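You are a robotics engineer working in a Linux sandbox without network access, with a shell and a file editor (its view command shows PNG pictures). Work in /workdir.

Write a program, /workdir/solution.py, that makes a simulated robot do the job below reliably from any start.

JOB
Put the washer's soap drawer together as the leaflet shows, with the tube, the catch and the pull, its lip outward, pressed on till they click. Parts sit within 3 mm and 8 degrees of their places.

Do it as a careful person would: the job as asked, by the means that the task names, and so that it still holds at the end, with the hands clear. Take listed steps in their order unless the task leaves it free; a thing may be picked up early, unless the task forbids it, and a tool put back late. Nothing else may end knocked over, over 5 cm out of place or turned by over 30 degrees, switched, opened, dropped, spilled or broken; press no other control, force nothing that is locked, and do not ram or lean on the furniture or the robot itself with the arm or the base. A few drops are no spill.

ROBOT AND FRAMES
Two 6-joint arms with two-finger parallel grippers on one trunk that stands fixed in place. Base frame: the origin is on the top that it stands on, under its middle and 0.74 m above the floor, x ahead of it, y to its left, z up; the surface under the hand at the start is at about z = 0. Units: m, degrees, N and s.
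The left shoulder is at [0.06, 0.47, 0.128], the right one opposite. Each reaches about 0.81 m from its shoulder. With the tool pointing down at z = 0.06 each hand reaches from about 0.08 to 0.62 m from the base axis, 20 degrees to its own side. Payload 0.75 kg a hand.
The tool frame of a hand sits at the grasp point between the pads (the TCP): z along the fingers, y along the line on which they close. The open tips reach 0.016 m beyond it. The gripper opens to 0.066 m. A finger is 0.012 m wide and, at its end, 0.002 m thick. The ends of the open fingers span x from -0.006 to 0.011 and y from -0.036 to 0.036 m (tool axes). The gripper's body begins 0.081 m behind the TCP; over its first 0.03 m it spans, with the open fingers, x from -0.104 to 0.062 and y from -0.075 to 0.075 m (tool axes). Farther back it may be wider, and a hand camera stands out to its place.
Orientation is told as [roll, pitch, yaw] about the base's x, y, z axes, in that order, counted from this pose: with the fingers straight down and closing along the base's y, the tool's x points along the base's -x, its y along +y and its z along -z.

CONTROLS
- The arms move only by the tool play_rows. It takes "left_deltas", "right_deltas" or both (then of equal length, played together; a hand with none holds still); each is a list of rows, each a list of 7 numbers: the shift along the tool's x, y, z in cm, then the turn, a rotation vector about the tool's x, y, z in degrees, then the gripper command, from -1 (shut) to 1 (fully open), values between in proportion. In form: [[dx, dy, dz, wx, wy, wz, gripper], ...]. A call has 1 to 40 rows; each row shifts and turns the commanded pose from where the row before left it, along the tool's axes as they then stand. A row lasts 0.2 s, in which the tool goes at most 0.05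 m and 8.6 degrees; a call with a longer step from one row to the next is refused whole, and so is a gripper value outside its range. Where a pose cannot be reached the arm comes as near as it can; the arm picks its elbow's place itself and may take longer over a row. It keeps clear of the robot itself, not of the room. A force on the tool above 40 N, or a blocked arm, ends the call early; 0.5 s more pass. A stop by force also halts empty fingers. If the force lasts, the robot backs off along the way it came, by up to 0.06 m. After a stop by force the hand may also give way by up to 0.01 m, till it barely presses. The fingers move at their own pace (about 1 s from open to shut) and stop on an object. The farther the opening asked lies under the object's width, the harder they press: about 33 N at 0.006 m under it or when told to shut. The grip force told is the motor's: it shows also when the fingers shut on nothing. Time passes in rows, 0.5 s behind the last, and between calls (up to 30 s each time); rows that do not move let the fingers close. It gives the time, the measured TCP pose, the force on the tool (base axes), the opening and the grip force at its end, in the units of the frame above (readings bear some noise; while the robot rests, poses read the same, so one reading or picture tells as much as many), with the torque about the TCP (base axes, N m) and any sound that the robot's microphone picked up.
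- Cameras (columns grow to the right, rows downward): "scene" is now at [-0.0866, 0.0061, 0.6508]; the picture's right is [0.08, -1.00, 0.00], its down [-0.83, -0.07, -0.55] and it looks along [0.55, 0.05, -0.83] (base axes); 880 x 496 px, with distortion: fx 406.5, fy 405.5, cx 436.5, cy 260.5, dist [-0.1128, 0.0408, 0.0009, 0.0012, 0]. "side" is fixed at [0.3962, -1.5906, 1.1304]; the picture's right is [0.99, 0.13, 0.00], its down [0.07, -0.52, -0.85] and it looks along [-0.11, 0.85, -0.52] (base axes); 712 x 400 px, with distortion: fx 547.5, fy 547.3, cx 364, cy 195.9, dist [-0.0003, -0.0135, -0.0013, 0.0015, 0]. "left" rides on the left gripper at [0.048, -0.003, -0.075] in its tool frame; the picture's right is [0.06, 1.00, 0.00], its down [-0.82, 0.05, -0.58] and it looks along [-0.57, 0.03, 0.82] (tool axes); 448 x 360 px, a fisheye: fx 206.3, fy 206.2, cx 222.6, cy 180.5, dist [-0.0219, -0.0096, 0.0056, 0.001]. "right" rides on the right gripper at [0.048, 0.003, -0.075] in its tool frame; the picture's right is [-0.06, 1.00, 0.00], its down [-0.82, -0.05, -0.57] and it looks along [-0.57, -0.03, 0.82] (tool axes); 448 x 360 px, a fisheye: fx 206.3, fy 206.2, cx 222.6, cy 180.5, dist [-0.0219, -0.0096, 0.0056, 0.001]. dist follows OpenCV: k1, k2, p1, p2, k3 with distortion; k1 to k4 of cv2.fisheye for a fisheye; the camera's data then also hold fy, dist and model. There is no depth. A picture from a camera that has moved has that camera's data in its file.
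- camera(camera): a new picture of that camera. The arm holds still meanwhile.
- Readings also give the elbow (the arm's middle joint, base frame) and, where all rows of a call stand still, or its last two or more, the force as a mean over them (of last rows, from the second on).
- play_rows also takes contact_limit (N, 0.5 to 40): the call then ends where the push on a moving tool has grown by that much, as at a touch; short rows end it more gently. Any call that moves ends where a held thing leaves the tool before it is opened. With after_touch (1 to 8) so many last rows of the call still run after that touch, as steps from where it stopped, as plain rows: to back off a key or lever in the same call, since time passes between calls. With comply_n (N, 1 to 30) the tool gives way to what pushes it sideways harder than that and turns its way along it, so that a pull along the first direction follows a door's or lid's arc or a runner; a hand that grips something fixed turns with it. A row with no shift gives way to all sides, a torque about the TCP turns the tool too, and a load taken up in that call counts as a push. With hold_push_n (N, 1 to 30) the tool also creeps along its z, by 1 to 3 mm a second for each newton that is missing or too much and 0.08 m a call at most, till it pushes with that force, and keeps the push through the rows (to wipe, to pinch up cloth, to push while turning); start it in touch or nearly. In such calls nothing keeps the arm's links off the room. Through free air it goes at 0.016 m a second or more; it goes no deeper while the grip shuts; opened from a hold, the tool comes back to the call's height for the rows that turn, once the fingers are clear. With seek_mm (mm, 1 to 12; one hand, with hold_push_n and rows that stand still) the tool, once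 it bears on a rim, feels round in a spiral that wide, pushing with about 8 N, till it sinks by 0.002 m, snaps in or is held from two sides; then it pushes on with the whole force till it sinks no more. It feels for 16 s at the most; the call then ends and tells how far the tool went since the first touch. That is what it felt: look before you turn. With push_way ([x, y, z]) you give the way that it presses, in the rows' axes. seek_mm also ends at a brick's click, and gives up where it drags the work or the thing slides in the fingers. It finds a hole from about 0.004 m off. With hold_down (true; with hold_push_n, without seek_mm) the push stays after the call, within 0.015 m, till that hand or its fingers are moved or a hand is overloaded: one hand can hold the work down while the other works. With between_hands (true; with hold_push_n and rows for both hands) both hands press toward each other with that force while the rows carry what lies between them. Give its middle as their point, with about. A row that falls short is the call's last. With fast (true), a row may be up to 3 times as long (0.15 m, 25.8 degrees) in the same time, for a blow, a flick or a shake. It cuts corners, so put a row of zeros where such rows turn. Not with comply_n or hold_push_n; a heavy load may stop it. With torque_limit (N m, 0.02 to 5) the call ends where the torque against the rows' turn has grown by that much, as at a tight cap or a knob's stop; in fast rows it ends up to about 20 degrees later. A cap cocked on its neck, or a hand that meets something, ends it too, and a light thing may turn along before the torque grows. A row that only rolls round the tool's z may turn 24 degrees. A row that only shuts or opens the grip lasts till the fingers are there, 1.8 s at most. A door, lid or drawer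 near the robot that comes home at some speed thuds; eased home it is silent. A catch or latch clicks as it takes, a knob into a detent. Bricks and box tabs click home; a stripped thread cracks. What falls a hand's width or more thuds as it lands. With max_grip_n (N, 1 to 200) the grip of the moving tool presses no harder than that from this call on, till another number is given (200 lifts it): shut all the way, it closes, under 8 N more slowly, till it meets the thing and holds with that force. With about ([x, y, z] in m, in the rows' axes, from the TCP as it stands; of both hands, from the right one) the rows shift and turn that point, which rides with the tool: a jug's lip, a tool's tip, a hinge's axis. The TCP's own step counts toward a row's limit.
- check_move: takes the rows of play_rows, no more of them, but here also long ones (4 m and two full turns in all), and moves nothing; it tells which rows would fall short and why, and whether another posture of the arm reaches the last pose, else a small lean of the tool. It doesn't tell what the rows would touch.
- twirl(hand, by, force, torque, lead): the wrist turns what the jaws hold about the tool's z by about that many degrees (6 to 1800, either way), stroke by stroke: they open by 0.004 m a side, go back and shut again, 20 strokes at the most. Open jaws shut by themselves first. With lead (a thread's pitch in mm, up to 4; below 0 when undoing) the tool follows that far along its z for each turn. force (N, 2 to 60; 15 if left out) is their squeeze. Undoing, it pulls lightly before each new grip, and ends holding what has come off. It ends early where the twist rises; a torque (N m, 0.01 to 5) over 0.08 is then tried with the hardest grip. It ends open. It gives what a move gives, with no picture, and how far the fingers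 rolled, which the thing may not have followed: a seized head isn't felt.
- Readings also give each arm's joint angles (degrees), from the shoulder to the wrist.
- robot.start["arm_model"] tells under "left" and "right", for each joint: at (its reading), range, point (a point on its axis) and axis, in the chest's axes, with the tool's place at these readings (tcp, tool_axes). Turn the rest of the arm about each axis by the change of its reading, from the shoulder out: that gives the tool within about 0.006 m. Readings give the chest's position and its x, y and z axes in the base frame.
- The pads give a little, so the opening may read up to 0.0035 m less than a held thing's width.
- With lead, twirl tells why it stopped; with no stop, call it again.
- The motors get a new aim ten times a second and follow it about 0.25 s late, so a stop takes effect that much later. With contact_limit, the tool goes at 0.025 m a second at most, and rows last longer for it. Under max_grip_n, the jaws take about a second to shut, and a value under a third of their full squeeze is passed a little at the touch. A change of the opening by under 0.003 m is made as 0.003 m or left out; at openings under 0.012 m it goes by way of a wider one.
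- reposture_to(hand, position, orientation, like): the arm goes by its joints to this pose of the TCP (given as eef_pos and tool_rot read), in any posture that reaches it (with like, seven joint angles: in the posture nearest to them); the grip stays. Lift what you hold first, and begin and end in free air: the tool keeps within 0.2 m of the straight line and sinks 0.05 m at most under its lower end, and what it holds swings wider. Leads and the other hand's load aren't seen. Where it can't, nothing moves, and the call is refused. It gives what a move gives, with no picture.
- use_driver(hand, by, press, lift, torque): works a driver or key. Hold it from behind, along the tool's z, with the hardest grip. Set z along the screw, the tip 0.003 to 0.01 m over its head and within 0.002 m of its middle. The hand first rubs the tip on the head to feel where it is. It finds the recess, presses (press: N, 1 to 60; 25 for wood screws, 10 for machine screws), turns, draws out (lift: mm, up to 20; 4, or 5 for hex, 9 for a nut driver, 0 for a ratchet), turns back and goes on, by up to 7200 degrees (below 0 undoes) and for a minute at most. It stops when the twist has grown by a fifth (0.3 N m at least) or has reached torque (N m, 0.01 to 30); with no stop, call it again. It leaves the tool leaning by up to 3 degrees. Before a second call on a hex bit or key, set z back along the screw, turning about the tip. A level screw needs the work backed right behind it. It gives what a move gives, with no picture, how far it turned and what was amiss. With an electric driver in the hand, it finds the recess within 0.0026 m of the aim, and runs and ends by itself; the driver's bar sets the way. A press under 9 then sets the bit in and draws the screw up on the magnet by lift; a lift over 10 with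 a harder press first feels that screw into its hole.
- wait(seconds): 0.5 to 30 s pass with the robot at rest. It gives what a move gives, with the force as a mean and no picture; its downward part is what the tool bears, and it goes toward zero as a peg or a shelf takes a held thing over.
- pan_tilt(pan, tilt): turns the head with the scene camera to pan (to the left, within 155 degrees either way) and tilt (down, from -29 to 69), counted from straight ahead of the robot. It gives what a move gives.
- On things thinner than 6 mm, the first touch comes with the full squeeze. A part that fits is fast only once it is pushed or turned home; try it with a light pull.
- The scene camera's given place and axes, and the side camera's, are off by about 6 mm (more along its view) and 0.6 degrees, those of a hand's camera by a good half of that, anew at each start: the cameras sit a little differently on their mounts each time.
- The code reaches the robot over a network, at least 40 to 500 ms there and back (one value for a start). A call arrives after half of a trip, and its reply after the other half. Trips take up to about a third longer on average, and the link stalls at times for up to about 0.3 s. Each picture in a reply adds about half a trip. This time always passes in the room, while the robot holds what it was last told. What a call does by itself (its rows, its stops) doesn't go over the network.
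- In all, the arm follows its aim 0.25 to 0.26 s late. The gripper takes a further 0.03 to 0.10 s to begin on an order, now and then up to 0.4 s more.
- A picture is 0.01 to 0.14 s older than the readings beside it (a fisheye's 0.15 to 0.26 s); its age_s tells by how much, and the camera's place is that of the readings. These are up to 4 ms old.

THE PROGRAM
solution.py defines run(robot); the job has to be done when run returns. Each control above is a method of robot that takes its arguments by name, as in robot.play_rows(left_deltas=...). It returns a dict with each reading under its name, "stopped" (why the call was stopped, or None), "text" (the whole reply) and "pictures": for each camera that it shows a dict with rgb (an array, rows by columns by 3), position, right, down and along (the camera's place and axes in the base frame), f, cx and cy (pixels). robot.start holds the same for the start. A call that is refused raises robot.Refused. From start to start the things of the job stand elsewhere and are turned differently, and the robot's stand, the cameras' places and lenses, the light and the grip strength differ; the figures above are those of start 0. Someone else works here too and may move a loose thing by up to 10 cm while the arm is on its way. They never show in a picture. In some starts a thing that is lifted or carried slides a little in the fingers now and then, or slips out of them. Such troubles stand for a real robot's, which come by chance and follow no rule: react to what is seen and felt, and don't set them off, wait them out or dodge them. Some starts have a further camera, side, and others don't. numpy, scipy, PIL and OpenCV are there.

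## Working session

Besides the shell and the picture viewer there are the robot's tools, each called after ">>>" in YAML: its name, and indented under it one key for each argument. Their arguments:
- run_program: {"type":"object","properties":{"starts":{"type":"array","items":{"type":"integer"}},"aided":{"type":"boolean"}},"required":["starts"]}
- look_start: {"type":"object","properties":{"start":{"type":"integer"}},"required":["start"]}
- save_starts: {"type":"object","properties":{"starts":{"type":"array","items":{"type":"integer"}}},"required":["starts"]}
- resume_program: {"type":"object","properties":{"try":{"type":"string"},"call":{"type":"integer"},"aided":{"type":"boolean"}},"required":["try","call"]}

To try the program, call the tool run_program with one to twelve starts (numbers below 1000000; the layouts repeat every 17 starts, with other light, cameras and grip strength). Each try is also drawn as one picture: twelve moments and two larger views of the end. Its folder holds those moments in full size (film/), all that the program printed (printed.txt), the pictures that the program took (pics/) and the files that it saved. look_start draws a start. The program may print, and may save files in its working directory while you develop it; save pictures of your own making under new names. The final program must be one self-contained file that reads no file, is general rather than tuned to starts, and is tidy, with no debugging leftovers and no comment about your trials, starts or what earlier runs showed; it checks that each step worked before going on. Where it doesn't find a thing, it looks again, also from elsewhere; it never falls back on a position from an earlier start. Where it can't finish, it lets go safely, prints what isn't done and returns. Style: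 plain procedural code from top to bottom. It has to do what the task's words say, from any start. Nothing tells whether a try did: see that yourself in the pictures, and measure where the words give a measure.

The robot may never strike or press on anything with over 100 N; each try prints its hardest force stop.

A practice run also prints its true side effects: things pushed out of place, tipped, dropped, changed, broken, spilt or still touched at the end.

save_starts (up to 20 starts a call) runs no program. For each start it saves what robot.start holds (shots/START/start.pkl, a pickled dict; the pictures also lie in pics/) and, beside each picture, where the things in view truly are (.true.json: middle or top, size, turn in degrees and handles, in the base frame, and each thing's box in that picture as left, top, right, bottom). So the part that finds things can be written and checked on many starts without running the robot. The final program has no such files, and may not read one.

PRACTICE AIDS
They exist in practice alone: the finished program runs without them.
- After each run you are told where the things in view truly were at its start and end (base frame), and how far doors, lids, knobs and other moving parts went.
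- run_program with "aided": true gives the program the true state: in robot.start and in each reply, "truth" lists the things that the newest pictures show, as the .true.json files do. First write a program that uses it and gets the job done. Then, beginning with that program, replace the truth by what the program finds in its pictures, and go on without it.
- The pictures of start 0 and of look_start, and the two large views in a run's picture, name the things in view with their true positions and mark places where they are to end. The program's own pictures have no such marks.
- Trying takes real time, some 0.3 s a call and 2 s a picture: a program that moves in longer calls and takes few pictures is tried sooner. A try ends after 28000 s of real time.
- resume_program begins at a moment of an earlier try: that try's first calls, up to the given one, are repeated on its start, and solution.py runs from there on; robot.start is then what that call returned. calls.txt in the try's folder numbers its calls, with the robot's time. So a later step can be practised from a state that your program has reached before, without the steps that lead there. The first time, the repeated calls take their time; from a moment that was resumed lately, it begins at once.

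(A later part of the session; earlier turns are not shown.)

```bash
cd /workdir; cat src/c_vision.py src/d_motion.py
```

```text
# ---------------------------------------------------------------- pictures

# Log red/green and log blue/green ratios, counted from those of a colourless thing.
MAT_TINT = np.array([-0.20, -0.20])
TINTS = dict(blue=(-0.65, 0.6), teal=(-1.15, -0.07), yellow=(0.22, -1.27), red=(1.4, -0.1), wood=(0.36, -0.36))


def picture_pose(picture):
    pose = shift(*picture['position'])
    pose[:3, :3] = Rotation.from_matrix(np.c_[picture['right'], picture['down'], picture['along']]).as_matrix()
    return pose


def make_view(picture, pose):
    """A picture with its camera's pose, its colours measured against the mat, and a mask of usable pixels."""
    rgb = picture['rgb'].astype(np.float32)
    logs = np.log(cv2.GaussianBlur(rgb, (0, 0), 0.9) + 10)
    tint = logs[..., [0, 2]] - logs[..., 1:2]
    greenish = ((tint < -0.09) & (tint > -0.5)).all(2)
    mat = np.median(tint[greenish], 0) if greenish.sum() > 1500 else np.array([-0.19, -0.29])
    rows, columns = np.indices(rgb.shape[:2])
    free = np.zeros(rgb.shape[:2], np.uint8)
    free[4:-4, 4:-4] = 1
    if picture['model'] == 'fisheye':
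        free[np.hypot(columns - picture['cx'], rows - picture['cy']) > 212] = 0
    return SimpleNamespace(lens=picture, pose=pose, free=free, rgb=cv2.GaussianBlur(rgb, (0, 0), 0.6),
                           tint=(tint - mat + MAT_TINT).astype(np.float32), maps={})


def colour_map(view, colour):
    """How surely each pixel has this colour, from 0 to 1; 'any' is whatever isn't mat."""
    if colour not in view.maps:
        if colour == 'any':
            sure = np.linalg.norm(view.tint - MAT_TINT, axis=2) / 0.14 - 0.5
        elif colour == 'plain':
            sure = 1.5 - np.linalg.norm(view.tint, axis=2) / 0.14
        elif colour == 'black':
            mat, light = 1.001 - colour_map(view, 'any'), view.rgb.mean(2)
            shade = light * cv2.blur(mat, (61, 61)) / cv2.blur(mat * light, (61, 61)).clip(1e-3)
            sure = np.maximum(colour_map(view, 'plain'), 3 - 5 * shade)
        else:
            a, b = unit(np.array(TINTS[colour]))
            sure = (view.tint @ [a, b] - 1.6 * np.abs(view.tint @ [-b, a])) / (0.3 * np.hypot(*TINTS[colour]))
        view.maps[colour] = sure.clip(0, 1).astype(np.float32)
    return view.maps[colour]


def own_colour(view, name):
    """The colour map of a thing; the body counts together with the parts in it."""
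    return colour_map(view, 'any' if name == 'body' and job.fitted else COLOURS[name])


def project(view, points):
    x, y, z = np.moveaxis(apply(inv(view.pose), points), -1, 0)
    lens, k = view.lens, view.lens['dist']
    if lens['model'] == 'fisheye':
        radius = np.hypot(x, y) + 1e-12
        angle = np.arctan2(radius, z)
        gain = angle * np.polyval([k[3], k[2], k[1], k[0], 1], angle ** 2) / radius
        u, v = x * gain, y * gain
    else:
        x, y = x / z.clip(MM), y / z.clip(MM)
        square = x * x + y * y
        gain = np.polyval([k[4], k[1], k[0], 1], square)
        u = x * gain + 2 * k[2] * x * y + k[3] * (square + 2 * x * x)
        v = y * gain + 2 * k[3] * x * y + k[2] * (square + 2 * y * y)
    return np.stack([lens['f'] * u + lens['cx'], lens['fy'] * v + lens['cy']], -1)


def sample(image, pixels, smooth=cv2.INTER_LINEAR):
    flat = pixels.reshape(-1, 2).astype(np.float32)
    table = np.resize(flat, (len(flat) // 1000 + 1, 1000, 2))
    values = cv2.remap(image, table, None, smooth).reshape(table.size // 2, -1)
    return values[:len(flat)].reshape(pixels.shape[:-1] + image.shape[2:])


def silhouette(view, shape, pose, margin=0):
    mask = np.zeros_like(view.free)
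    for wire in shape.wires:
        pixels = project(view, apply(pose, wire)).clip(-3000, 3000).round().astype(np.int32)
        cv2.fillConvexPoly(mask, cv2.convexHull(pixels), 1)
    return cv2.dilate(mask, cv2.getStructuringElement(cv2.MORPH_ELLIPSE, (2 * margin + 1,) * 2))


def without(view, things, margin=3):
    """The same view with these (shape, pose) pairs masked out."""
    free = view.free.copy()
    for shape, pose in things:
        free[silhouette(view, shape, pose, margin) > 0] = 0
    return SimpleNamespace(**{**vars(view), 'free': free})


def seen_edges(view, shape, pose, kind, screens=()):
    """Visible edge points with their picture normals, which point off the face that shows.

    kind is 'outline' (against the background), 'rim' (of high top faces) or 'all'.
    """
    eye = (inv(pose) @ view.pose)[:3, 3]
    slant = (unit(eye - shape.point)[:, None] * shape.normal).sum(2)
    facing = slant > 0
    contour = facing[:, 0] != facing[:, 1]
    crease = (slant > 0.1).all(1) & ((shape.normal[:, 0] * shape.normal[:, 1]).sum(1) < 0.8)
    face = np.where(contour, facing[:, 1], shape.normal[:, 1, 2] > shape.normal[:, 0, 2]).astype(int)
    index = np.arange(len(face))
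    keep = contour if kind == 'outline' else contour | crease
    if kind == 'rim':
        keep = keep & (shape.normal[index, face, 2] > 0.9) & (shape.point[:, 2] > 39 * MM)
    index = index[keep]
    inward = shape.inward[index, face[index]]
    if kind == 'outline':
        hidden = blocks_sight(shape, eye, shape.point[index] + 0.7 * MM * unit(shape.normal[index].sum(1)), 9.0)
    else:
        hidden = blocks_sight(shape, eye, shape.point[index] + 0.2 * MM * shape.normal[index].sum(1))
    points = apply(pose, shape.point[index])
    for screen, screen_pose in screens:
        hidden |= blocks_sight(screen, (inv(screen_pose) @ view.pose)[:3, 3], apply(inv(screen_pose), points), 0.99)
    index, inward, points = index[~hidden], inward[~hidden], points[~hidden]
    pixels = project(view, points)
    along = project(view, points + shape.along[index] @ pose[:3, :3].T) - pixels
    normal = unit(along[:, ::-1] * [-1, 1])
    normal *= -np.sign(((project(view, points + 0.1 * MM * inward @ pose[:3, :3].T) - pixels) * normal).sum(1))[:, None]
    return SimpleNamespace(point=points, pixel=pixels, normal=normal, length=np.linalg.norm(along, axis=1),
                           contour=contour[index], free=sample(view.free, pixels, cv2.INTER_NEAREST) > 0)


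def edge_offsets(image, edges, reach, sign=0):
    """Offset and strength of the best edge within reach pixels; sign 1 wants a brighter inside, -1 a darker."""
    steps = np.arange(-reach - 1, reach + 1.01, 0.5)
    line = edges.pixel[:, None] + steps[:, None] * edges.normal[:, None]
    aside = (edges.normal[:, ::-1] * [-1.2, 1.2])[:, None]
    profile = np.atleast_3d(sum(sample(image, line + k * aside, cv2.INTER_CUBIC) for k in (-1, 0, 1)) / 3)
    drop = profile[:, :-2] - profile[:, 2:]
    slope = np.where(sign * drop.sum(2) < 0, 0, np.linalg.norm(drop, axis=2))
    before, here, after, steps = slope[:, :-2], slope[:, 1:-1], slope[:, 2:], steps[2:-2]
    peaks = np.where((here >= before) & (here > after), here * np.exp(-(steps / reach) ** 2), 0)
    best = np.arange(len(peaks)), peaks.argmax(1)
    bend = np.minimum(before[best] - 2 * here[best] + after[best], -1e-6)
    offset = steps[best[1]] + (0.25 * (before[best] - after[best]) / bend).clip(-0.5, 0.5)
    return offset, np.where(peaks[best] > 0, here[best], 0)


def pixel_rates(view, points):
    """Pixels per metre of each point's motion along the three axes."""
    pixels = project(view, points)
    return np.stack([project(view, points + 1e-5 * axis) - pixels for axis in np.eye(3)], 1) * 1e5


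def solve_change(rates, offsets, weights, reach, doubt, so_far):
    """A robust least-squares step, held back by the doubt about each of its six numbers."""
    change, prior = np.zeros(6), 1 / np.square(doubt)
    for _ in range(5):
        trust = weights / (1 + ((offsets - rates @ change) / max(reach / 3, 0.5)) ** 2) ** 2
        change = np.linalg.solve((rates.T * trust) @ rates + np.diag(prior), (rates.T * trust) @ offsets - prior * so_far)
    return change


def evidence(view, name):
    """Which edges of a thing to go by, in what image, and whether their inside has to be the brighter."""
    return ('rim', view.rgb[..., [0, 2]].mean(2), 1) if name == 'body' else ('all', view.rgb, 0)


def fit_shape(views, name, pose, doubt, reaches, anchor=None, screens=(), coarse=0):
    """Moves the shape onto its edges in the views; the first `coarse` rounds go by its colour alone.

    doubt is in mm and degrees along the anchor's axes. Returns the pose and the share of edges found.
    """
    shape = SHAPES[name]
    anchor = shift(*apply(pose, shape.middle)) if anchor is None else anchor
    doubt = np.array(doubt) * np.repeat([MM, DEG], 3)
    total, start, found = np.zeros(6), pose, 0.0
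    for number, reach in enumerate(reaches):
        rows = []
        for view in views:
            by_colour = 'outline', own_colour(view, name) * 60, 1
            kind, image, sign = by_colour if number < coarse else evidence(view, name)
            edges = seen_edges(view, shape, pose, kind, screens)
            if edges.free.sum() < 8:
                continue
            offset, strength = edge_offsets(image, edges, reach, sign)
            rate = (pixel_rates(view, edges.point) * edges.normal[:, None]).sum(2) @ anchor[:3, :3]
            length = edges.length * edges.free * np.where(edges.contour | (kind == 'rim'), 1, 0.4)
            rows.append(np.c_[rate, np.cross(apply(inv(anchor), edges.point), rate), offset, strength, length])
        if not rows:
            return pose, 0.0
        rows = np.vstack(rows)
        rates, (offset, strength, length) = rows[:, :6], rows[:, 6:].T
        change = solve_change(rates, offset, 0.6 * length * (strength / 14).clip(0, 1) ** 2, reach, doubt, total)
        total += change
        pose = anchor @ twist(total) @ inv(anchor) @ start
        found = np.average((np.abs(offset - rates @ change) < 1.2) & (strength > 4), weights=length + 1e-9)
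    return pose, found


def moved_edges(view, edges, moves, count):
    """About `count` of the edge points under each shift, with their normals and their shares of the whole."""
    some = slice(None, None, max(1, len(edges.point) // count))
    pixels = edges.pixel[some] + np.einsum('ma,nak->mnk', moves, pixel_rates(view, edges.point[some]))
    weight = edges.length[some] * sample(view.free, pixels, cv2.INTER_NEAREST)
    return pixels, edges.normal[some], weight / (0.7 * weight.sum(1, keepdims=True) + 0.3 * edges.length[some].sum())


def outline_match(view, name, pose, moves, screens=()):
    """For each shift of the pose, how well the outline parts the thing's colour from its surroundings."""
    edges = seen_edges(view, SHAPES[name], pose, 'outline', screens)
    if len(edges.point) < 6:
        return np.zeros(len(moves))
    pixels, normal, share = moved_edges(view, edges, moves, 60)
    step = normal * np.clip(np.sqrt(edges.length.sum()) / 6, 1.5, 4)
    own = own_colour(view, name)
    contrast = (sample(own, pixels - step) - 0.75 * sample(own, pixels + step)
                - 0.25 * sample(colour_map(view, 'any'), pixels + step))
    return (contrast * share).sum(1)


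def edge_match(view, name, pose, moves, screens=()):
    """For each shift of the pose, how much of the thing's edges lies on steps in the picture."""
    kind, image, sign = evidence(view, name)
    edges = seen_edges(view, SHAPES[name], pose, kind, screens)
    if len(edges.point) < 6:
        return np.zeros(len(moves))
    pixels, normal, share = moved_edges(view, edges, moves, 160)
    drop = sample(image, pixels - 1.3 * normal) - sample(image, pixels + 1.3 * normal)
    return (np.tanh((drop if sign else np.linalg.norm(drop, axis=2)) / 35) * share).sum(1)


def grid(span, step):
    """Level shifts of up to span either way."""
    ticks = np.arange(-round(span / step), round(span / step) + 1) * step
    return np.array([[x, y, 0] for x in ticks for y in ticks])


def best_of(matches):
    """The (score, pose) pair with the highest score."""
    return max(matches, key=lambda match: match[0])


def search(view, name, poses, moves, screens=(), match=outline_match):
    """The best match among the poses under any of the shifts, as (score, pose)."""
    scores = [match(view, name, pose, moves, screens) for pose in poses]
    return best_of((score.max(), shift(*moves[score.argmax()]) @ pose) for score, pose in zip(scores, poses))


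# ---------------------------------------------------------------- arms

# Joints: waist, shoulder, elbow, forearm roll, wrist pitch, wrist roll.
UPPER_ARM, FOREARM, WRIST = 0.3059, 0.3, 0.1997
LIMITS = np.array([[-170, -85, 14, -165, 12, -168], [170, 78, 158, 165, 120, 168]]) * DEG
FRICTION = np.array([0.2, 0.52, 0.45, 0.15, 0.1, 0.2]) * DEG
STIFFNESS = np.array([43, 265, 227, 10.4, 37.5, 10.4])
MOST_SAG = 2.2 * DEG
FULL_OPENING = 0.066
DOWN = turn('y', 180)
TOOL_AXES = np.array([[0, 0, 1, 0], [0, 1, 0, 0], [-1, 0, 0, 0], [0, 0, 0, 1.0]])

# robot: the controls; arms: what is known of each arm; places: where each thing is. Of the parts, seen: those looked
# at from near by; known: those of which it is clear which way round they are; strayed: dropped, and so in any
# posture; fitted: put into the body; clicked: heard to click; done: checked in their seats.
# missed: tool poses at which a grip failed; absent: (name, place) where a thing was looked for in vain.
job = SimpleNamespace()


class Setback(Exception):
    """A step didn't work, and has to be begun again from a new look."""


def tool_from_joints(arm, joints):
    waist, shoulder, elbow, roll, pitch, spin = joints / DEG
    return (shift(*arm.shoulder) @ turn('z', waist) @ turn('y', shoulder - 90) @ shift(UPPER_ARM) @ turn('y', elbow)
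            @ shift(FOREARM) @ turn('x', roll) @ turn('y', pitch) @ turn('x', spin) @ shift(WRIST) @ TOOL_AXES)


def joints_from_tool(arm, pose):
    """The elbow-up joint angles for a pose; beyond its reach the arm is given as straight."""
    x, y, z = pose[:3, 3] - WRIST * pose[:3, 2] - arm.shoulder
    elbow = np.arccos(np.clip((x * x + y * y + z * z - UPPER_ARM ** 2 - FOREARM ** 2) / (2 * UPPER_ARM * FOREARM), -1, 1))
    waist = np.arctan2(y, x)
    shoulder = np.arctan2(np.hypot(x, y), z) - np.arctan2(FOREARM * np.sin(elbow), UPPER_ARM + FOREARM * np.cos(elbow))
    hand = (turn('z', waist / DEG) @ turn('y', (shoulder + elbow) / DEG - 90)).T @ rotation_of(pose) @ TOOL_AXES.T
    return np.array([waist, shoulder, elbow, np.arctan2(hand[1, 0], -hand[2, 0]),
                     np.arccos(hand[0, 0].clip(-1, 1)), np.arctan2(hand[0, 1], hand[0, 2])])


def true_tool(arm, joints=None):
    """Where the tool really is at these joint readings, by default the present ones."""
    return arm.base @ tool_from_joints(arm, (arm.joints if joints is None else joints) + arm.offsets) @ arm.flange


def joints_for(arm, pose):
    return joints_from_tool(arm, inv(arm.base) @ pose @ inv(arm.flange)) - arm.offsets


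def joint_margin(arm, pose):
    """Degrees left to the nearest joint limit; negative where the pose is out of reach."""
    joints = joints_for(arm, pose)
    return min((joints - LIMITS[0]).min(), (LIMITS[1] - joints).min()) / DEG


def take_readings(reply):
    for arm in job.arms.values():
        angles = Rotation.from_euler('xyz', reply[arm.name + '_tool_rot'], degrees=True).as_rotvec()
        arm.reading = twist([*reply[arm.name + '_eef_pos'], *angles]) @ DOWN
        arm.joints = joints_from_tool(arm, arm.reading)
        arm.width = reply[arm.name + '_gripper_width']
        arm.force = np.array(reply[arm.name + '_ft_force'])


def listen(arm, reply):
    """Notes a click, or a clip coming loose, for the clip that is nearest to this hand."""
    sounds = str(reply.get('heard'))
    if 'snap' in sounds or 'pop' in sounds:
        name = min(CLICKING, key=lambda clip: gap(seat_of(clip), true_tool(arm))[0])
        if sounds.rfind('snap') > sounds.rfind('pop'):
            job.clicked.add(name)
        else:
            job.clicked.discard(name)
            job.done.discard(name)


def wake_up(robot):
    vars(job).update(robot=robot, arms={}, places={}, seen=set(), known=set(), strayed=set(), fitted=[],
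                     clicked=set(), done=set(), missed=[], absent=[])
    for name, side in zip(HANDS, (1, -1)):
        job.arms[name] = SimpleNamespace(
            name=name, side=side, shoulder=np.array([0.06, 0.47 * side, 0.128]), grip=1.0, load=None, hold=None,
            gripped=0.0, calibrated=False, base=np.eye(4), flange=np.eye(4), offsets=np.zeros(6), sag=np.zeros(6))
    take_readings(robot.start)
    for arm in job.arms.values():
        arm.command = arm.reading
        arm.mount = inv(arm.reading) @ picture_pose(robot.start['pictures'][arm.name])


def play(arm, commands):
    """Sends joint commands, a row for each, and keeps track of the commanded pose."""
    rows = []
    for joints in commands:
        start, end = arm.command, tool_from_joints(arm, joints)
        distance, angle = gap(start, end)
        count = int(max(distance / 0.047, angle / 8.2)) + 1
        for step in range(count):
            pose = between(start, end, (step + 1) / count)
            change = untwist(inv(arm.command) @ pose)
            rows.append([*(change[:3] * 100).tolist(), *(change[3:] / DEG).tolist(), float(arm.grip)])
            arm.command = pose
    for first in range(0, len(rows), 40):
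        reply = job.robot.play_rows(**{arm.name + '_deltas': rows[first:first + 40]})
        take_readings(reply)
        listen(arm, reply)
        if reply['stopped']:
            arm.command = arm.reading
            raise Setback(reply['stopped'])


def commanded(arm):
    return joints_from_tool(arm, arm.command)


def follow(arm, path, rest=0):
    """Takes the joints along a path, leading each by its friction so that they all start together."""
    path = np.array(path)
    way = np.clip(np.diff(np.vstack([arm.joints, path]), axis=0) / (0.03 * DEG), -1, 1)
    commands = list(path + arm.sag + FRICTION * way)
    play(arm, commands + commands[-1:] * rest)


def eased(count):
    return (1 - np.cos(np.pi * np.arange(1, count + 1) / count)) / 4 + np.arange(1, count + 1) / (2 * count)


def straight(arm, pose, step=8 * MM, rest=0):
    start = true_tool(arm)
    distance, angle = gap(start, pose)
    count = int(max(distance / step, angle / 3)) + 1
    follow(arm, [joints_for(arm, between(start, pose, share)) for share in eased(count)], rest)


def wrist_rates(arm):
    """How the wrist shifts with waist, shoulder and elbow, a column for each."""
    wrists = [apply(tool_from_joints(arm, arm.joints + change), [0, 0, -WRIST]) for change in 1e-4 * np.eye(7, 6, -1)[:4]]
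    return (wrists[1:] - wrists[0]).T * 1e4


def nudge(arm, move):
    """Shifts the commanded pose without turning it, which keeps the joints' friction as it is."""
    start = arm.command
    play(arm, [joints_from_tool(arm, shift(*move * share) @ start) for share in (0.5, 1)])


def miss_of(arm, pose, tip):
    return apply(pose, tip) - apply(true_tool(arm), tip)


def creep(arm, pose, tip, drop):
    """A small step down that steers the tool's point `tip` toward the pose without turning a joint back."""
    rates = wrist_rates(arm)
    turns = np.linalg.solve(rates, [*miss_of(arm, pose, tip)[:2] * 0.65, -drop])
    turns[0] -= 0.025 * DEG
    turns[1:] = turns[1:].clip(0) * drop / abs(rates[2, 1:] @ turns[1:].clip(0))
    nudge(arm, rates @ turns)


def learn_sag(arm, change):
    arm.sag = np.clip(arm.sag + change, -MOST_SAG, MOST_SAG)


def run_up(arm, pose, height):
    """Comes to this height over the pose with waist, shoulder and elbow all turning forward."""
    rates = wrist_rates(arm)
    above = shift(*-unit(rates.T).T @ [1.2 * MM, height / 2, height / 2]) @ pose
    goal = joints_for(arm, above)
    swing = goal - joints_for(arm, shift(*-rates @ np.array([0.6, 0.7, 0.8]) * DEG) @ above)
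    follow(arm, [goal - swing * share for share in (1.1, 1, 0.8, 0.6, 0.4, 0.2, 0)], 1)
    error = goal - arm.joints
    note('run up', error / DEG, arm.force)  #DBG
    if arm.force[2] > 24 or gap(true_tool(arm), above)[0] > 0.02:
        raise Setback('the hand is held up on its way down')
    learn_sag(arm, error - 0.4 * error.clip(-0.4 * DEG, 0.4 * DEG))


def settle(arm, pose, tolerance, tries=4, tip=(0, 0, 0.016)):
    """Comes down on a pose from above, again and again till the tool's point `tip` is within tolerance."""
    for _ in range(tries):
        run_up(arm, pose, 9 * MM)
        free = arm.force[2]
        trace = [miss_of(arm, pose, tip)]  #DBG
        for _ in range(8):
            miss = miss_of(arm, pose, tip)
            if miss[2] > -1.2 * MM or np.hypot(*miss[:2]) > 2.5 * MM - 0.3 * miss[2] or arm.force[2] > free + 12:
                break
            creep(arm, pose, tip, np.clip(-miss[2] / 2, 1.5 * MM, 3 * MM))
            trace.append(miss_of(arm, pose, tip))  #DBG
        note('settle', *[(turn('z', -arm.joints[0] / DEG)[:3, :3] @ t / MM).round(1) for t in trace], arm.force[2] - free)  #DBG
        if np.hypot(*miss[:2]) < tolerance:
            break


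def lower(arm, pose, tip, step):
    """Goes on down to the pose, unless the tool lags as if it bore on something; gives the height that is left."""
    left, lag, free = -miss_of(arm, pose, tip)[2], 0.0, arm.force[2]
    while left > 0.5 * MM and lag < (3 if arm.force[2] > free + 9 else 5) * MM:
        drop = np.clip(left, 2 * MM, step)
        creep(arm, pose, tip, drop)
        before, left = left, -miss_of(arm, pose, tip)[2]
        lag = max(0.0, lag + drop - (before - left))
        note('lower', miss_of(arm, pose, tip) / MM, lag / MM, arm.force)  #DBG
    return left


def press(arm, tip, most, enough):
    """Presses straight down, harder and harder, till enough() holds, the push is `most` newtons or the tool slides."""
    heights = np.array([apply(tool_from_joints(arm, arm.joints + change), tip)[2] for change in 1e-4 * np.eye(7, 6, -1)])
    lead_per_newton = (heights[0] - heights[1:]) * 1e4 / STIFFNESS
    start, before = commanded(arm), true_tool(arm)
    for push in np.arange(2.5, most + 1, 2.5):
        if enough() or arm.force[2] > 34 or miss_of(arm, before, tip)[2] > 9 * MM:
            break
        play(arm, [start + push * lead_per_newton] * 2)
        note('press', push, -miss_of(arm, before, tip) / MM, gap(before, true_tool(arm))[1], arm.force)  #DBG
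    play(arm, [commanded(arm) + share * (arm.joints + arm.sag - commanded(arm)) for share in (0.4, 0.8, 1, 1)])
    note('eased', -miss_of(arm, before, tip) / MM, gap(before, true_tool(arm))[1], arm.force)  #DBG


def set_opening(arm, opening):
    arm.grip = np.clip(2 * opening / FULL_OPENING - 1, -1, 1)
    play(arm, [commanded(arm)])


def fingers_at(pose, opening):
    return [(FINGERS[side], pose @ shift(y=side * opening / 2)) for side in (-1, 1)]


def load_of(arm, pose):
    return [(SHAPES[arm.load], pose @ arm.hold)] if arm.load else []


def obstacles(*but):
    return [(STAND, np.eye(4))] + [(SHAPES[name], pose) for name, pose in job.places.items() if name not in but]


def clearance(moving, fixed, enough=30 * MM):
    """The least distance between two lists of (shape, pose) pairs, up to `enough`."""
    least = enough
    for shape, pose in moving:
        corners = apply(pose, shape.corners)
        for other, other_pose in fixed:
            others = apply(other_pose, other.corners)
            if np.maximum(corners.min(0) - others.max(0), others.min(0) - corners.max(0)).max() < least:
                seen_from_other = inv(other_pose) @ pose
                least = min(least, distance_to(other, apply(seen_from_other, shape.point)).min(),
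                            distance_to(shape, apply(inv(seen_from_other), other.point)).min())
    return least


def hand_at(pose, opening):
    return fingers_at(pose, opening) + [(PALM, pose)]


def lowest(things):
    return min(apply(pose, shape.corners)[:, 2].min() for shape, pose in things)


def room_for(arm, pose):
    """The room that the hand and its load have at a pose."""
    moving = hand_at(pose, arm.width) + load_of(arm, pose)
    return min(lowest(moving), clearance(moving, obstacles(arm.load)))


def raised(arm, joints, height, radius):
    """Joints with the wrist at least this high and at most this far out, and the hand turned as before."""
    pose = tool_from_joints(arm, joints)
    out = pose[:3, 3] - WRIST * pose[:3, 2] - arm.shoulder
    rise = max(0.0, height - pose[2, 3])
    radius = min(radius, np.sqrt(max(0.585 ** 2 - (out[2] + rise) ** 2, 0.04)))
    pull_in = min(0.0, radius / np.hypot(*out[:2]) - 1)
    return np.clip(joints_from_tool(arm, shift(*(out[:2] * pull_in), rise) @ pose), *LIMITS)


def travel(arm, pose, rest=0):
    """Goes to a pose by the lowest way that keeps clear of everything."""
    goal = joints_for(arm, pose)
    wanted = min(20 * MM, room_for(arm, true_tool(arm)) - 2 * MM, room_for(arm, pose) - 2 * MM)
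    best = None
    for height, radius in ((0, 1), (0.1, 1), (0.14, 1), (0.18, 1), (0.18, 0.42), (0.24, 0.33)):
        stops = [arm.joints, raised(arm, arm.joints, height, radius), raised(arm, goal, height, radius), goal]
        path = []
        for start, end in zip(stops, stops[1:]):
            distance, angle = gap(tool_from_joints(arm, start), tool_from_joints(arm, end))
            count = int(np.ceil(max(distance / 0.028, angle / 6, np.abs(end - start).max() / (6 * DEG)) - 0.02))
            path += [start + (end - start) * share for share in eased(count)] if count else []
        path.append(goal)
        room = min(room_for(arm, true_tool(arm, joints)) for joints in path)
        if best is None or room > best[0] + MM:
            best = (room, path)
        if room >= wanted:
            break
    note('travel', arm.name, pose[:3, 3] / MM, 'room', best[0] / MM, wanted / MM, height, len(best[1]))  #DBG
    follow(arm, best[1], rest)
    learn_sag(arm, 0.5 * (goal - arm.joints))


def park(arm):
    pose = shift(0.2, 0.44 * arm.side, 0.24) @ DOWN
    if gap(true_tool(arm), pose)[0] > 0.03:
        travel(arm, pose)


def make_way_for(arm):
    for other in job.arms.values():
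        if other is not arm:
            park(other)
```

```bash
cd /workdir; cat src/e_finding.py src/f_calibration.py
```

```text
# ---------------------------------------------------------------- finding things

UPRIGHT, ON_SIDE = np.eye(4), turn('x', 90)
RESTS = dict(body=[UPRIGHT], holder=[UPRIGHT], front=[UPRIGHT], cup=[UPRIGHT], cover=[UPRIGHT], cap=[UPRIGHT],
             catch=[ON_SIDE, UPRIGHT], pull=[UPRIGHT], tube=[ON_SIDE, UPRIGHT])
ROUND, SQUARE, OBLONG, KEYED = range(0, 360, 30), (0, 90, 180, 270), (0, 180), (0,)
DIVIDERS = ('gate', 'divider')
HOLDER_SLOTS = dict(gate=shift(0, -27 * MM, 5 * MM), divider=shift(0, 27 * MM, 5 * MM))
ON_TABLE = (15, 15, 0.3, 0.1, 0.1, 15)


def resting(name, rotation):
    """The thing turned this way, lying on the table with its middle over the origin."""
    corners = apply(rotation, SHAPES[name].corners)
    return shift(*-apply(rotation, SHAPES[name].middle)[:2], -corners[:, 2].min()) @ rotation


def middle_of(name, pose=None):
    return apply(job.places[name] if pose is None else pose, SHAPES[name].middle)


def about_middle(name, pose, rotation):
    centre = shift(*middle_of(name, pose))
    return centre @ rotation @ inv(centre) @ pose


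def headings(name, rest):
    reach = np.linalg.norm(apply(resting(name, rest), SHAPES[name].corners)[:, :2], axis=1).max()
    if name in ('tube', 'cap') and rest is UPRIGHT:
        return [0]
    return np.arange(0, 360 if name == 'holder' else 180, np.clip(0.55 / reach, 6, 30))


def spread_out(points, spacing):
    """The points in their order, without those that are near an earlier one."""
    kept = []
    while len(points):
        kept.append(points[0])
        points = points[np.linalg.norm(points - points[0], axis=1) > spacing]
    return kept


def likely_spots(view, name, pose):
    """Places on the table where the picture has a patch of the thing's colour and about its size."""
    half = np.ptp(apply(pose, SHAPES[name].corners), axis=0) / 2
    x, y = np.meshgrid(np.arange(-0.1, 0.62, 2 * MM), np.arange(-0.6, 0.6, 2 * MM))
    points = np.dstack([x, y, np.full_like(x, half[2])])
    ahead = unit(points - view.pose[:3, 3]) @ view.pose[:3, 2] > 0.5
    patch = (sample(own_colour(view, name) * view.free, project(view, points)) > 0.5) & ahead
    patch = cv2.morphologyEx(patch.astype(np.uint8), cv2.MORPH_CLOSE, np.ones((3, 3), np.uint8))
    depth = cv2.distanceTransform(patch, cv2.DIST_L2, 5) * 2 * MM
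    narrow = min(half[:2])
    ridge = ((depth >= cv2.dilate(depth, np.ones((9, 9), np.uint8)) - 0.5 * MM)
             & (depth > (0.25 if name == 'holder' else 0.6) * narrow) & (depth < 1.3 * np.hypot(narrow, half[2]) + 3 * MM))
    points = points[ridge][np.argsort(-depth[ridge])]
    return [spot[:2] for spot in spread_out(points[distance_to(STAND, points) > 0], 20 * MM)]


def discredit(name, pose):
    """What is taken off a match's score at a place where the thing has been looked for in vain."""
    return 0.22 * sum(other == name and np.linalg.norm(place - middle_of(name, pose)) < 0.03 for other, place in job.absent)


def in_holder(pose):
    """The dividers that still stand in the holder, with their poses if the holder has this one."""
    return {name: pose @ slot for name, slot in HOLDER_SLOTS.items() if name not in job.fitted and name not in job.strayed}


def holder_match(view, name, pose, moves, screens=()):
    """Like outline_match, for the holder together with the dividers in it."""
    things = {name: pose, **in_holder(pose)}
    return np.mean([outline_match(view, one, things[one], moves, [(SHAPES[other], things[other]) for other in things if other != one])
                    for one in things], 0)


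def scan(view, name):
    """The best match for a thing anywhere on the table, as (score, pose)."""
    matches, match = [], holder_match if name == 'holder' else outline_match
    for rest in RESTS[name]:
        pose = resting(name, rest)
        moves = grid(0.04 if name in ('holder', 'body') else 0.02, (4 if name in ('holder', 'body', 'front') else 2.5) * MM)
        for spot in likely_spots(view, name, pose):
            poses = [shift(*spot) @ turn('z', angle) @ pose for angle in headings(name, rest)]
            score, found = search(view, name, poses, moves, match=match)
            matches.append((score - discredit(name, found), found))
    if not matches:
        return 0.0, None
    pose = best_of(matches)[1]
    if name == 'holder':
        pose = search(view, name, [spun(pose, angle) for angle in range(-8, 9, 2)], grid(5 * MM, MM), match=match)[1]
    else:
        pose = fit_shape([view], name, pose, ON_TABLE, (4, 3, 2), coarse=3)[0]
    return match(view, name, pose, np.zeros((1, 3)))[0] - discredit(name, pose), pose


def find_leaflet(view):
    poses = [shift(x, y) @ turn('z', angle) for x in (0.42, 0.5, 0.58) for y in (-0.16, -0.08, 0, 0.08, 0.16)
             for angle in range(-114, -65, 4)]
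    return search(view, 'leaflet', poses, grid(0.04, 5 * MM))[1]


def best_body_fit(view, guesses, doubt, reaches):
    """Fits the body from each (pose, coarse rounds) guess, and gives the fit with the most rim found."""
    fits = [fit_shape([view], 'body', pose, doubt, reaches, screens=with_body(pose, job.fitted), coarse=coarse)
            for pose, coarse in guesses]
    note('body fits', np.array([fit[1] for fit in fits]))  #DBG
    return max(fits, key=lambda fit: fit[1])


def with_body(pose, names):
    """The shapes and poses of these fitted parts, were the body at this pose."""
    return [(SHAPES[name], pose @ inv(job.places['body']) @ job.places[name]) for name in names]


def move_body(pose):
    for name, (_, moved) in zip(job.fitted, with_body(pose, job.fitted)):
        job.places[name] = moved
    job.places['body'] = pose


def hand_view(arm):
    reply = job.robot.camera(camera=arm.name)
    listen(arm, reply)
    picture, tool = reply['pictures'][arm.name], true_tool(arm)
    return without(make_view(picture, tool @ arm.mount), fingers_at(tool, arm.width), 2)


def refine_body(view, pose):
    """Fits the body's rim, which at the first sight also tells its front from its sides."""
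    if 'body' not in job.places:
        return best_body_fit(view, [(spun(pose, angle), 2) for angle in SQUARE], ON_TABLE, (4, 3, 2, 2))[0]
    pose = min((spun(pose, angle) for angle in SQUARE), key=lambda turned: gap(turned, job.places['body'])[1])
    return best_body_fit(view, [(pose, 2), (job.places['body'], 0)], ON_TABLE, (4, 3, 2, 2))[0]


def survey(view, wanted):
    """Finds the wanted things in a view of the table, big ones first, and gives the names of those it misses."""
    if 'leaflet' not in job.places:
        job.places['leaflet'] = find_leaflet(view)
    missing = list(wanted)
    for name in wanted:
        others = ['leaflet'] if name == 'body' else [other for other in job.places if other not in (*missing, *DIVIDERS)]
        if COLOURS[name] in ('yellow', 'wood'):
            others.remove('leaflet')
        rest = without(view, [(SHAPES[other], job.places[other]) for other in others], 1)
        score, pose = scan(rest, name)
        note('scan', name, score)  #DBG
        if score < {'body': 0.5, 'holder': 0.22}.get(name, 0.35):
            continue
        missing.remove(name)
        if name == 'body':
            move_body(refine_body(rest, pose))
        else:
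            job.places[name] = pose
        if name == 'holder':
            job.places.update(in_holder(pose))
    show(view, list(job.places.items()), 'survey')  #DBG
    return missing


def views_of_table():
    """Views from the head, turned three ways, and then from the hands, held high over the table."""
    for pan in (0, 25, -25):
        job.robot.pan_tilt(pan=pan, tilt=60)
        picture = job.robot.camera(camera='scene')['pictures']['scene']
        yield make_view(picture, picture_pose(picture))
    for arm in job.arms.values():
        for x, y in ((0.36, 0.3), (0.36, 0.08), (0.14, 0.16)):
            target = np.array([x, y * arm.side, 0])
            pose = best_look(arm, target, 0.27, bearing(target - arm.shoulder), 15, 45)
            if pose is not None:
                yield go_and_look(arm, pose)


def look_round():
    """Parks the arms and finds every loose thing anew, looking from one place after another till all are seen."""
    for arm in job.arms.values():
        park(arm)
    job.seen.clear()
    job.known.clear()
    missing = [name for name in RESTS if name not in job.fitted]
    for view in views_of_table():
        missing = survey(view, missing)
        if not missing:
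            break


# ---------------------------------------------------------------- calibration

def finger_edges(view, opening):
    """Points on the inner edges, tips and outer edges of both fingers, in the tool's frame."""
    points, along, inside = [], [], []
    for side in (-1, 1):
        corner = FINGER[0] * [1, side, 1] + [0, side * opening / 2, 0]
        for a, b, shares in ((0, 2, np.linspace(0.03, 0.8, 40)), (0, 4, np.linspace(0.15, 0.85, 8)),
                             (5, 7, np.linspace(0.03, 0.48, 25))):
            points.append(corner[a] + np.outer(shares, corner[b] - corner[a]))
            along.append(np.tile(unit(corner[b] - corner[a]), (len(shares), 1)))
            inside.append(np.tile([FINGER_X * MM, side * (opening / 2 + 4 * MM), 0], (len(shares), 1)))
    points, along, inside = np.vstack(points), np.vstack(along), np.vstack(inside)
    pixels = project(view, points)
    normal = unit((project(view, points + MM * along) - pixels)[:, ::-1] * [-1, 1])
    normal *= -np.sign(((project(view, inside) - pixels) * normal).sum(1))[:, None]
    return SimpleNamespace(point=points, pixel=pixels, normal=normal)


def calibrate_mount(arm):
    """Finds the camera's place on the hand from where it sees the fingers at two openings."""
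    shots = []
    for opening in (0.024, FULL_OPENING):
        set_opening(arm, opening)
        play(arm, [commanded(arm)])
        view = hand_view(arm)
        shots.append((view, view.rgb.max(2).clip(0, 110), arm.width))
    total, nominal = np.zeros(6), arm.mount
    anchor = place_of(nominal)
    for reach in (24, 18, 12, 8, 5, 3, 2, 2):
        rows = []
        for view, image, opening in shots:
            view.pose = arm.mount
            edges = finger_edges(view, opening)
            offset, strength = edge_offsets(image, edges, reach, -1)
            rate = (pixel_rates(view, edges.point) * edges.normal[:, None]).sum(2)
            rows.append(np.c_[rate, np.cross(edges.point - nominal[:3, 3], rate), offset, strength])
        rows = np.vstack(rows)
        total += solve_change(rows[:, :6], rows[:, 6], 0.5 * (rows[:, 7] / 25).clip(0, 1) ** 2, 1.5 * reach,
                              np.repeat([4 * MM, 0.35 * DEG], 3), total)
        arm.mount = anchor @ inv(twist(total)) @ inv(anchor) @ nominal
    note('mount', arm.name, -total / np.repeat([MM, DEG], 3), np.median(np.abs(rows[:, 6])))  #DBG


def look_pose(arm, target, distance, yaw, tilt):
    """The tool pose that has the target this far from the camera, in the part of the picture clear of the fingers."""
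    rotation = turn('z', yaw) @ turn('y', -tilt) @ DOWN
    seen_at = arm.mount[:3, 3] + distance * unit(np.array([-0.2, 0, 1]))
    return shift(*(target - apply(rotation, seen_at))) @ rotation


def best_look(arm, target, distance, yaw=None, tilt=0, spread=180):
    """A reachable, clear pose to see the target from, as near as may be to this yaw and tilt (None: the present yaw)."""
    yaw = heading(true_tool(arm) @ DOWN) if yaw is None else yaw
    options = [(abs(swing) / 40 + abs(lean) / 12 + farther / 0.03,
                look_pose(arm, target, distance + farther, yaw + swing, tilt + lean))
               for swing in range(-spread, spread + 1, 15) for lean in (0, 10, -10, 20, -20, 35) for farther in (0, 0.03, 0.07)]
    for _, pose in sorted(options, key=lambda option: option[0]):
        if joint_margin(arm, pose) > 3 and room_for(arm, pose) > 20 * MM:
            return pose
    return None


def go_and_look(arm, pose):
    if pose is None:
        raise Setback('there is no room to look from')
    make_way_for(arm)
    travel(arm, pose, 2)
    return hand_view(arm)


def fit_calibration(arm, sightings):
    """Joint offsets and small shifts of base and flange that make the body's sightings agree."""
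    def adopt(values):
        arm.offsets, arm.flange = values[:6] * DEG, twist(values[6:12] * np.repeat([MM, DEG], 3))
        arm.base = shift(*values[12:15] * MM)
        return spun(first_guess, values[15])

    def errors(values):
        body = adopt(values)
        misses = [untwist(inv(body) @ true_tool(arm, joints) @ arm.mount @ seen) for joints, seen in sightings]
        return np.r_[(np.array(misses) / np.repeat([0.4 * MM, 0.15 * DEG], 3)).ravel(), values / doubt]

    first_guess = job.places['body']
    doubt = np.array([1, 1, 1, 3, 3, 3, 0.7, 0.7, 0.7, 0.4, 0.4, 0.4, 15, 15, 1.5, 2])
    values = least_squares(errors, np.zeros(16)).x
    misses = errors(values)[:-16].reshape(-1, 6)
    note('calibration', arm.name, values, np.abs(misses).max(1))  #DBG
    return adopt(values), np.abs(misses).max(1)


def calibrate_arm(arm):
    """Looks at the body from several sides, since the joint readings are some degrees off."""
    sightings, body, missed = [], job.places['body'], 0
    before = body
    outward = bearing(body[:3, 3] - arm.shoulder)
    for yaw, tilt in ((0, 10), (0, 35), (-60, 25), (-110, 0), (-50, -10), (50, -10), (110, 0), (60, 25)):
        pose = best_look(arm, middle_of('body', body), 0.2, outward + yaw, tilt, 45)
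        if pose is None:
            continue
        view = go_and_look(arm, pose)
        match = search(view, 'body', [spun(body, angle) for angle in (-7, 0, 7)], grid(0.045, 3 * MM))[1]
        guesses = [(match, 2), (body, 0)] if sightings else [(spun(match, angle), 2) for angle in SQUARE]
        seen, found = best_body_fit(view, guesses, (20, 20, 10, 4, 4, 8), (12, 8, 5, 3, 2, 2))
        show(view, [('body', seen)], f'cal {found:.2f}')  #DBG
        if found < 0.55:
            missed += 1
            if missed > 1:
                raise Setback('the body is not where it was')
            continue
        if not sightings:
            job.places['body'] = spun(body, 90 * round((heading(seen) - heading(body)) / 90))
        sightings.append((arm.joints, inv(view.pose) @ seen))
        body, misses = fit_calibration(arm, sightings)
        if misses.max() > 10:
            raise Setback('the sightings of the body disagree')
    job.places['body'] = body
    look_round()
    if len(sightings) < 4 or gap(job.places['body'], before)[0] > 8 * MM:
        raise Setback('the body has moved')
```

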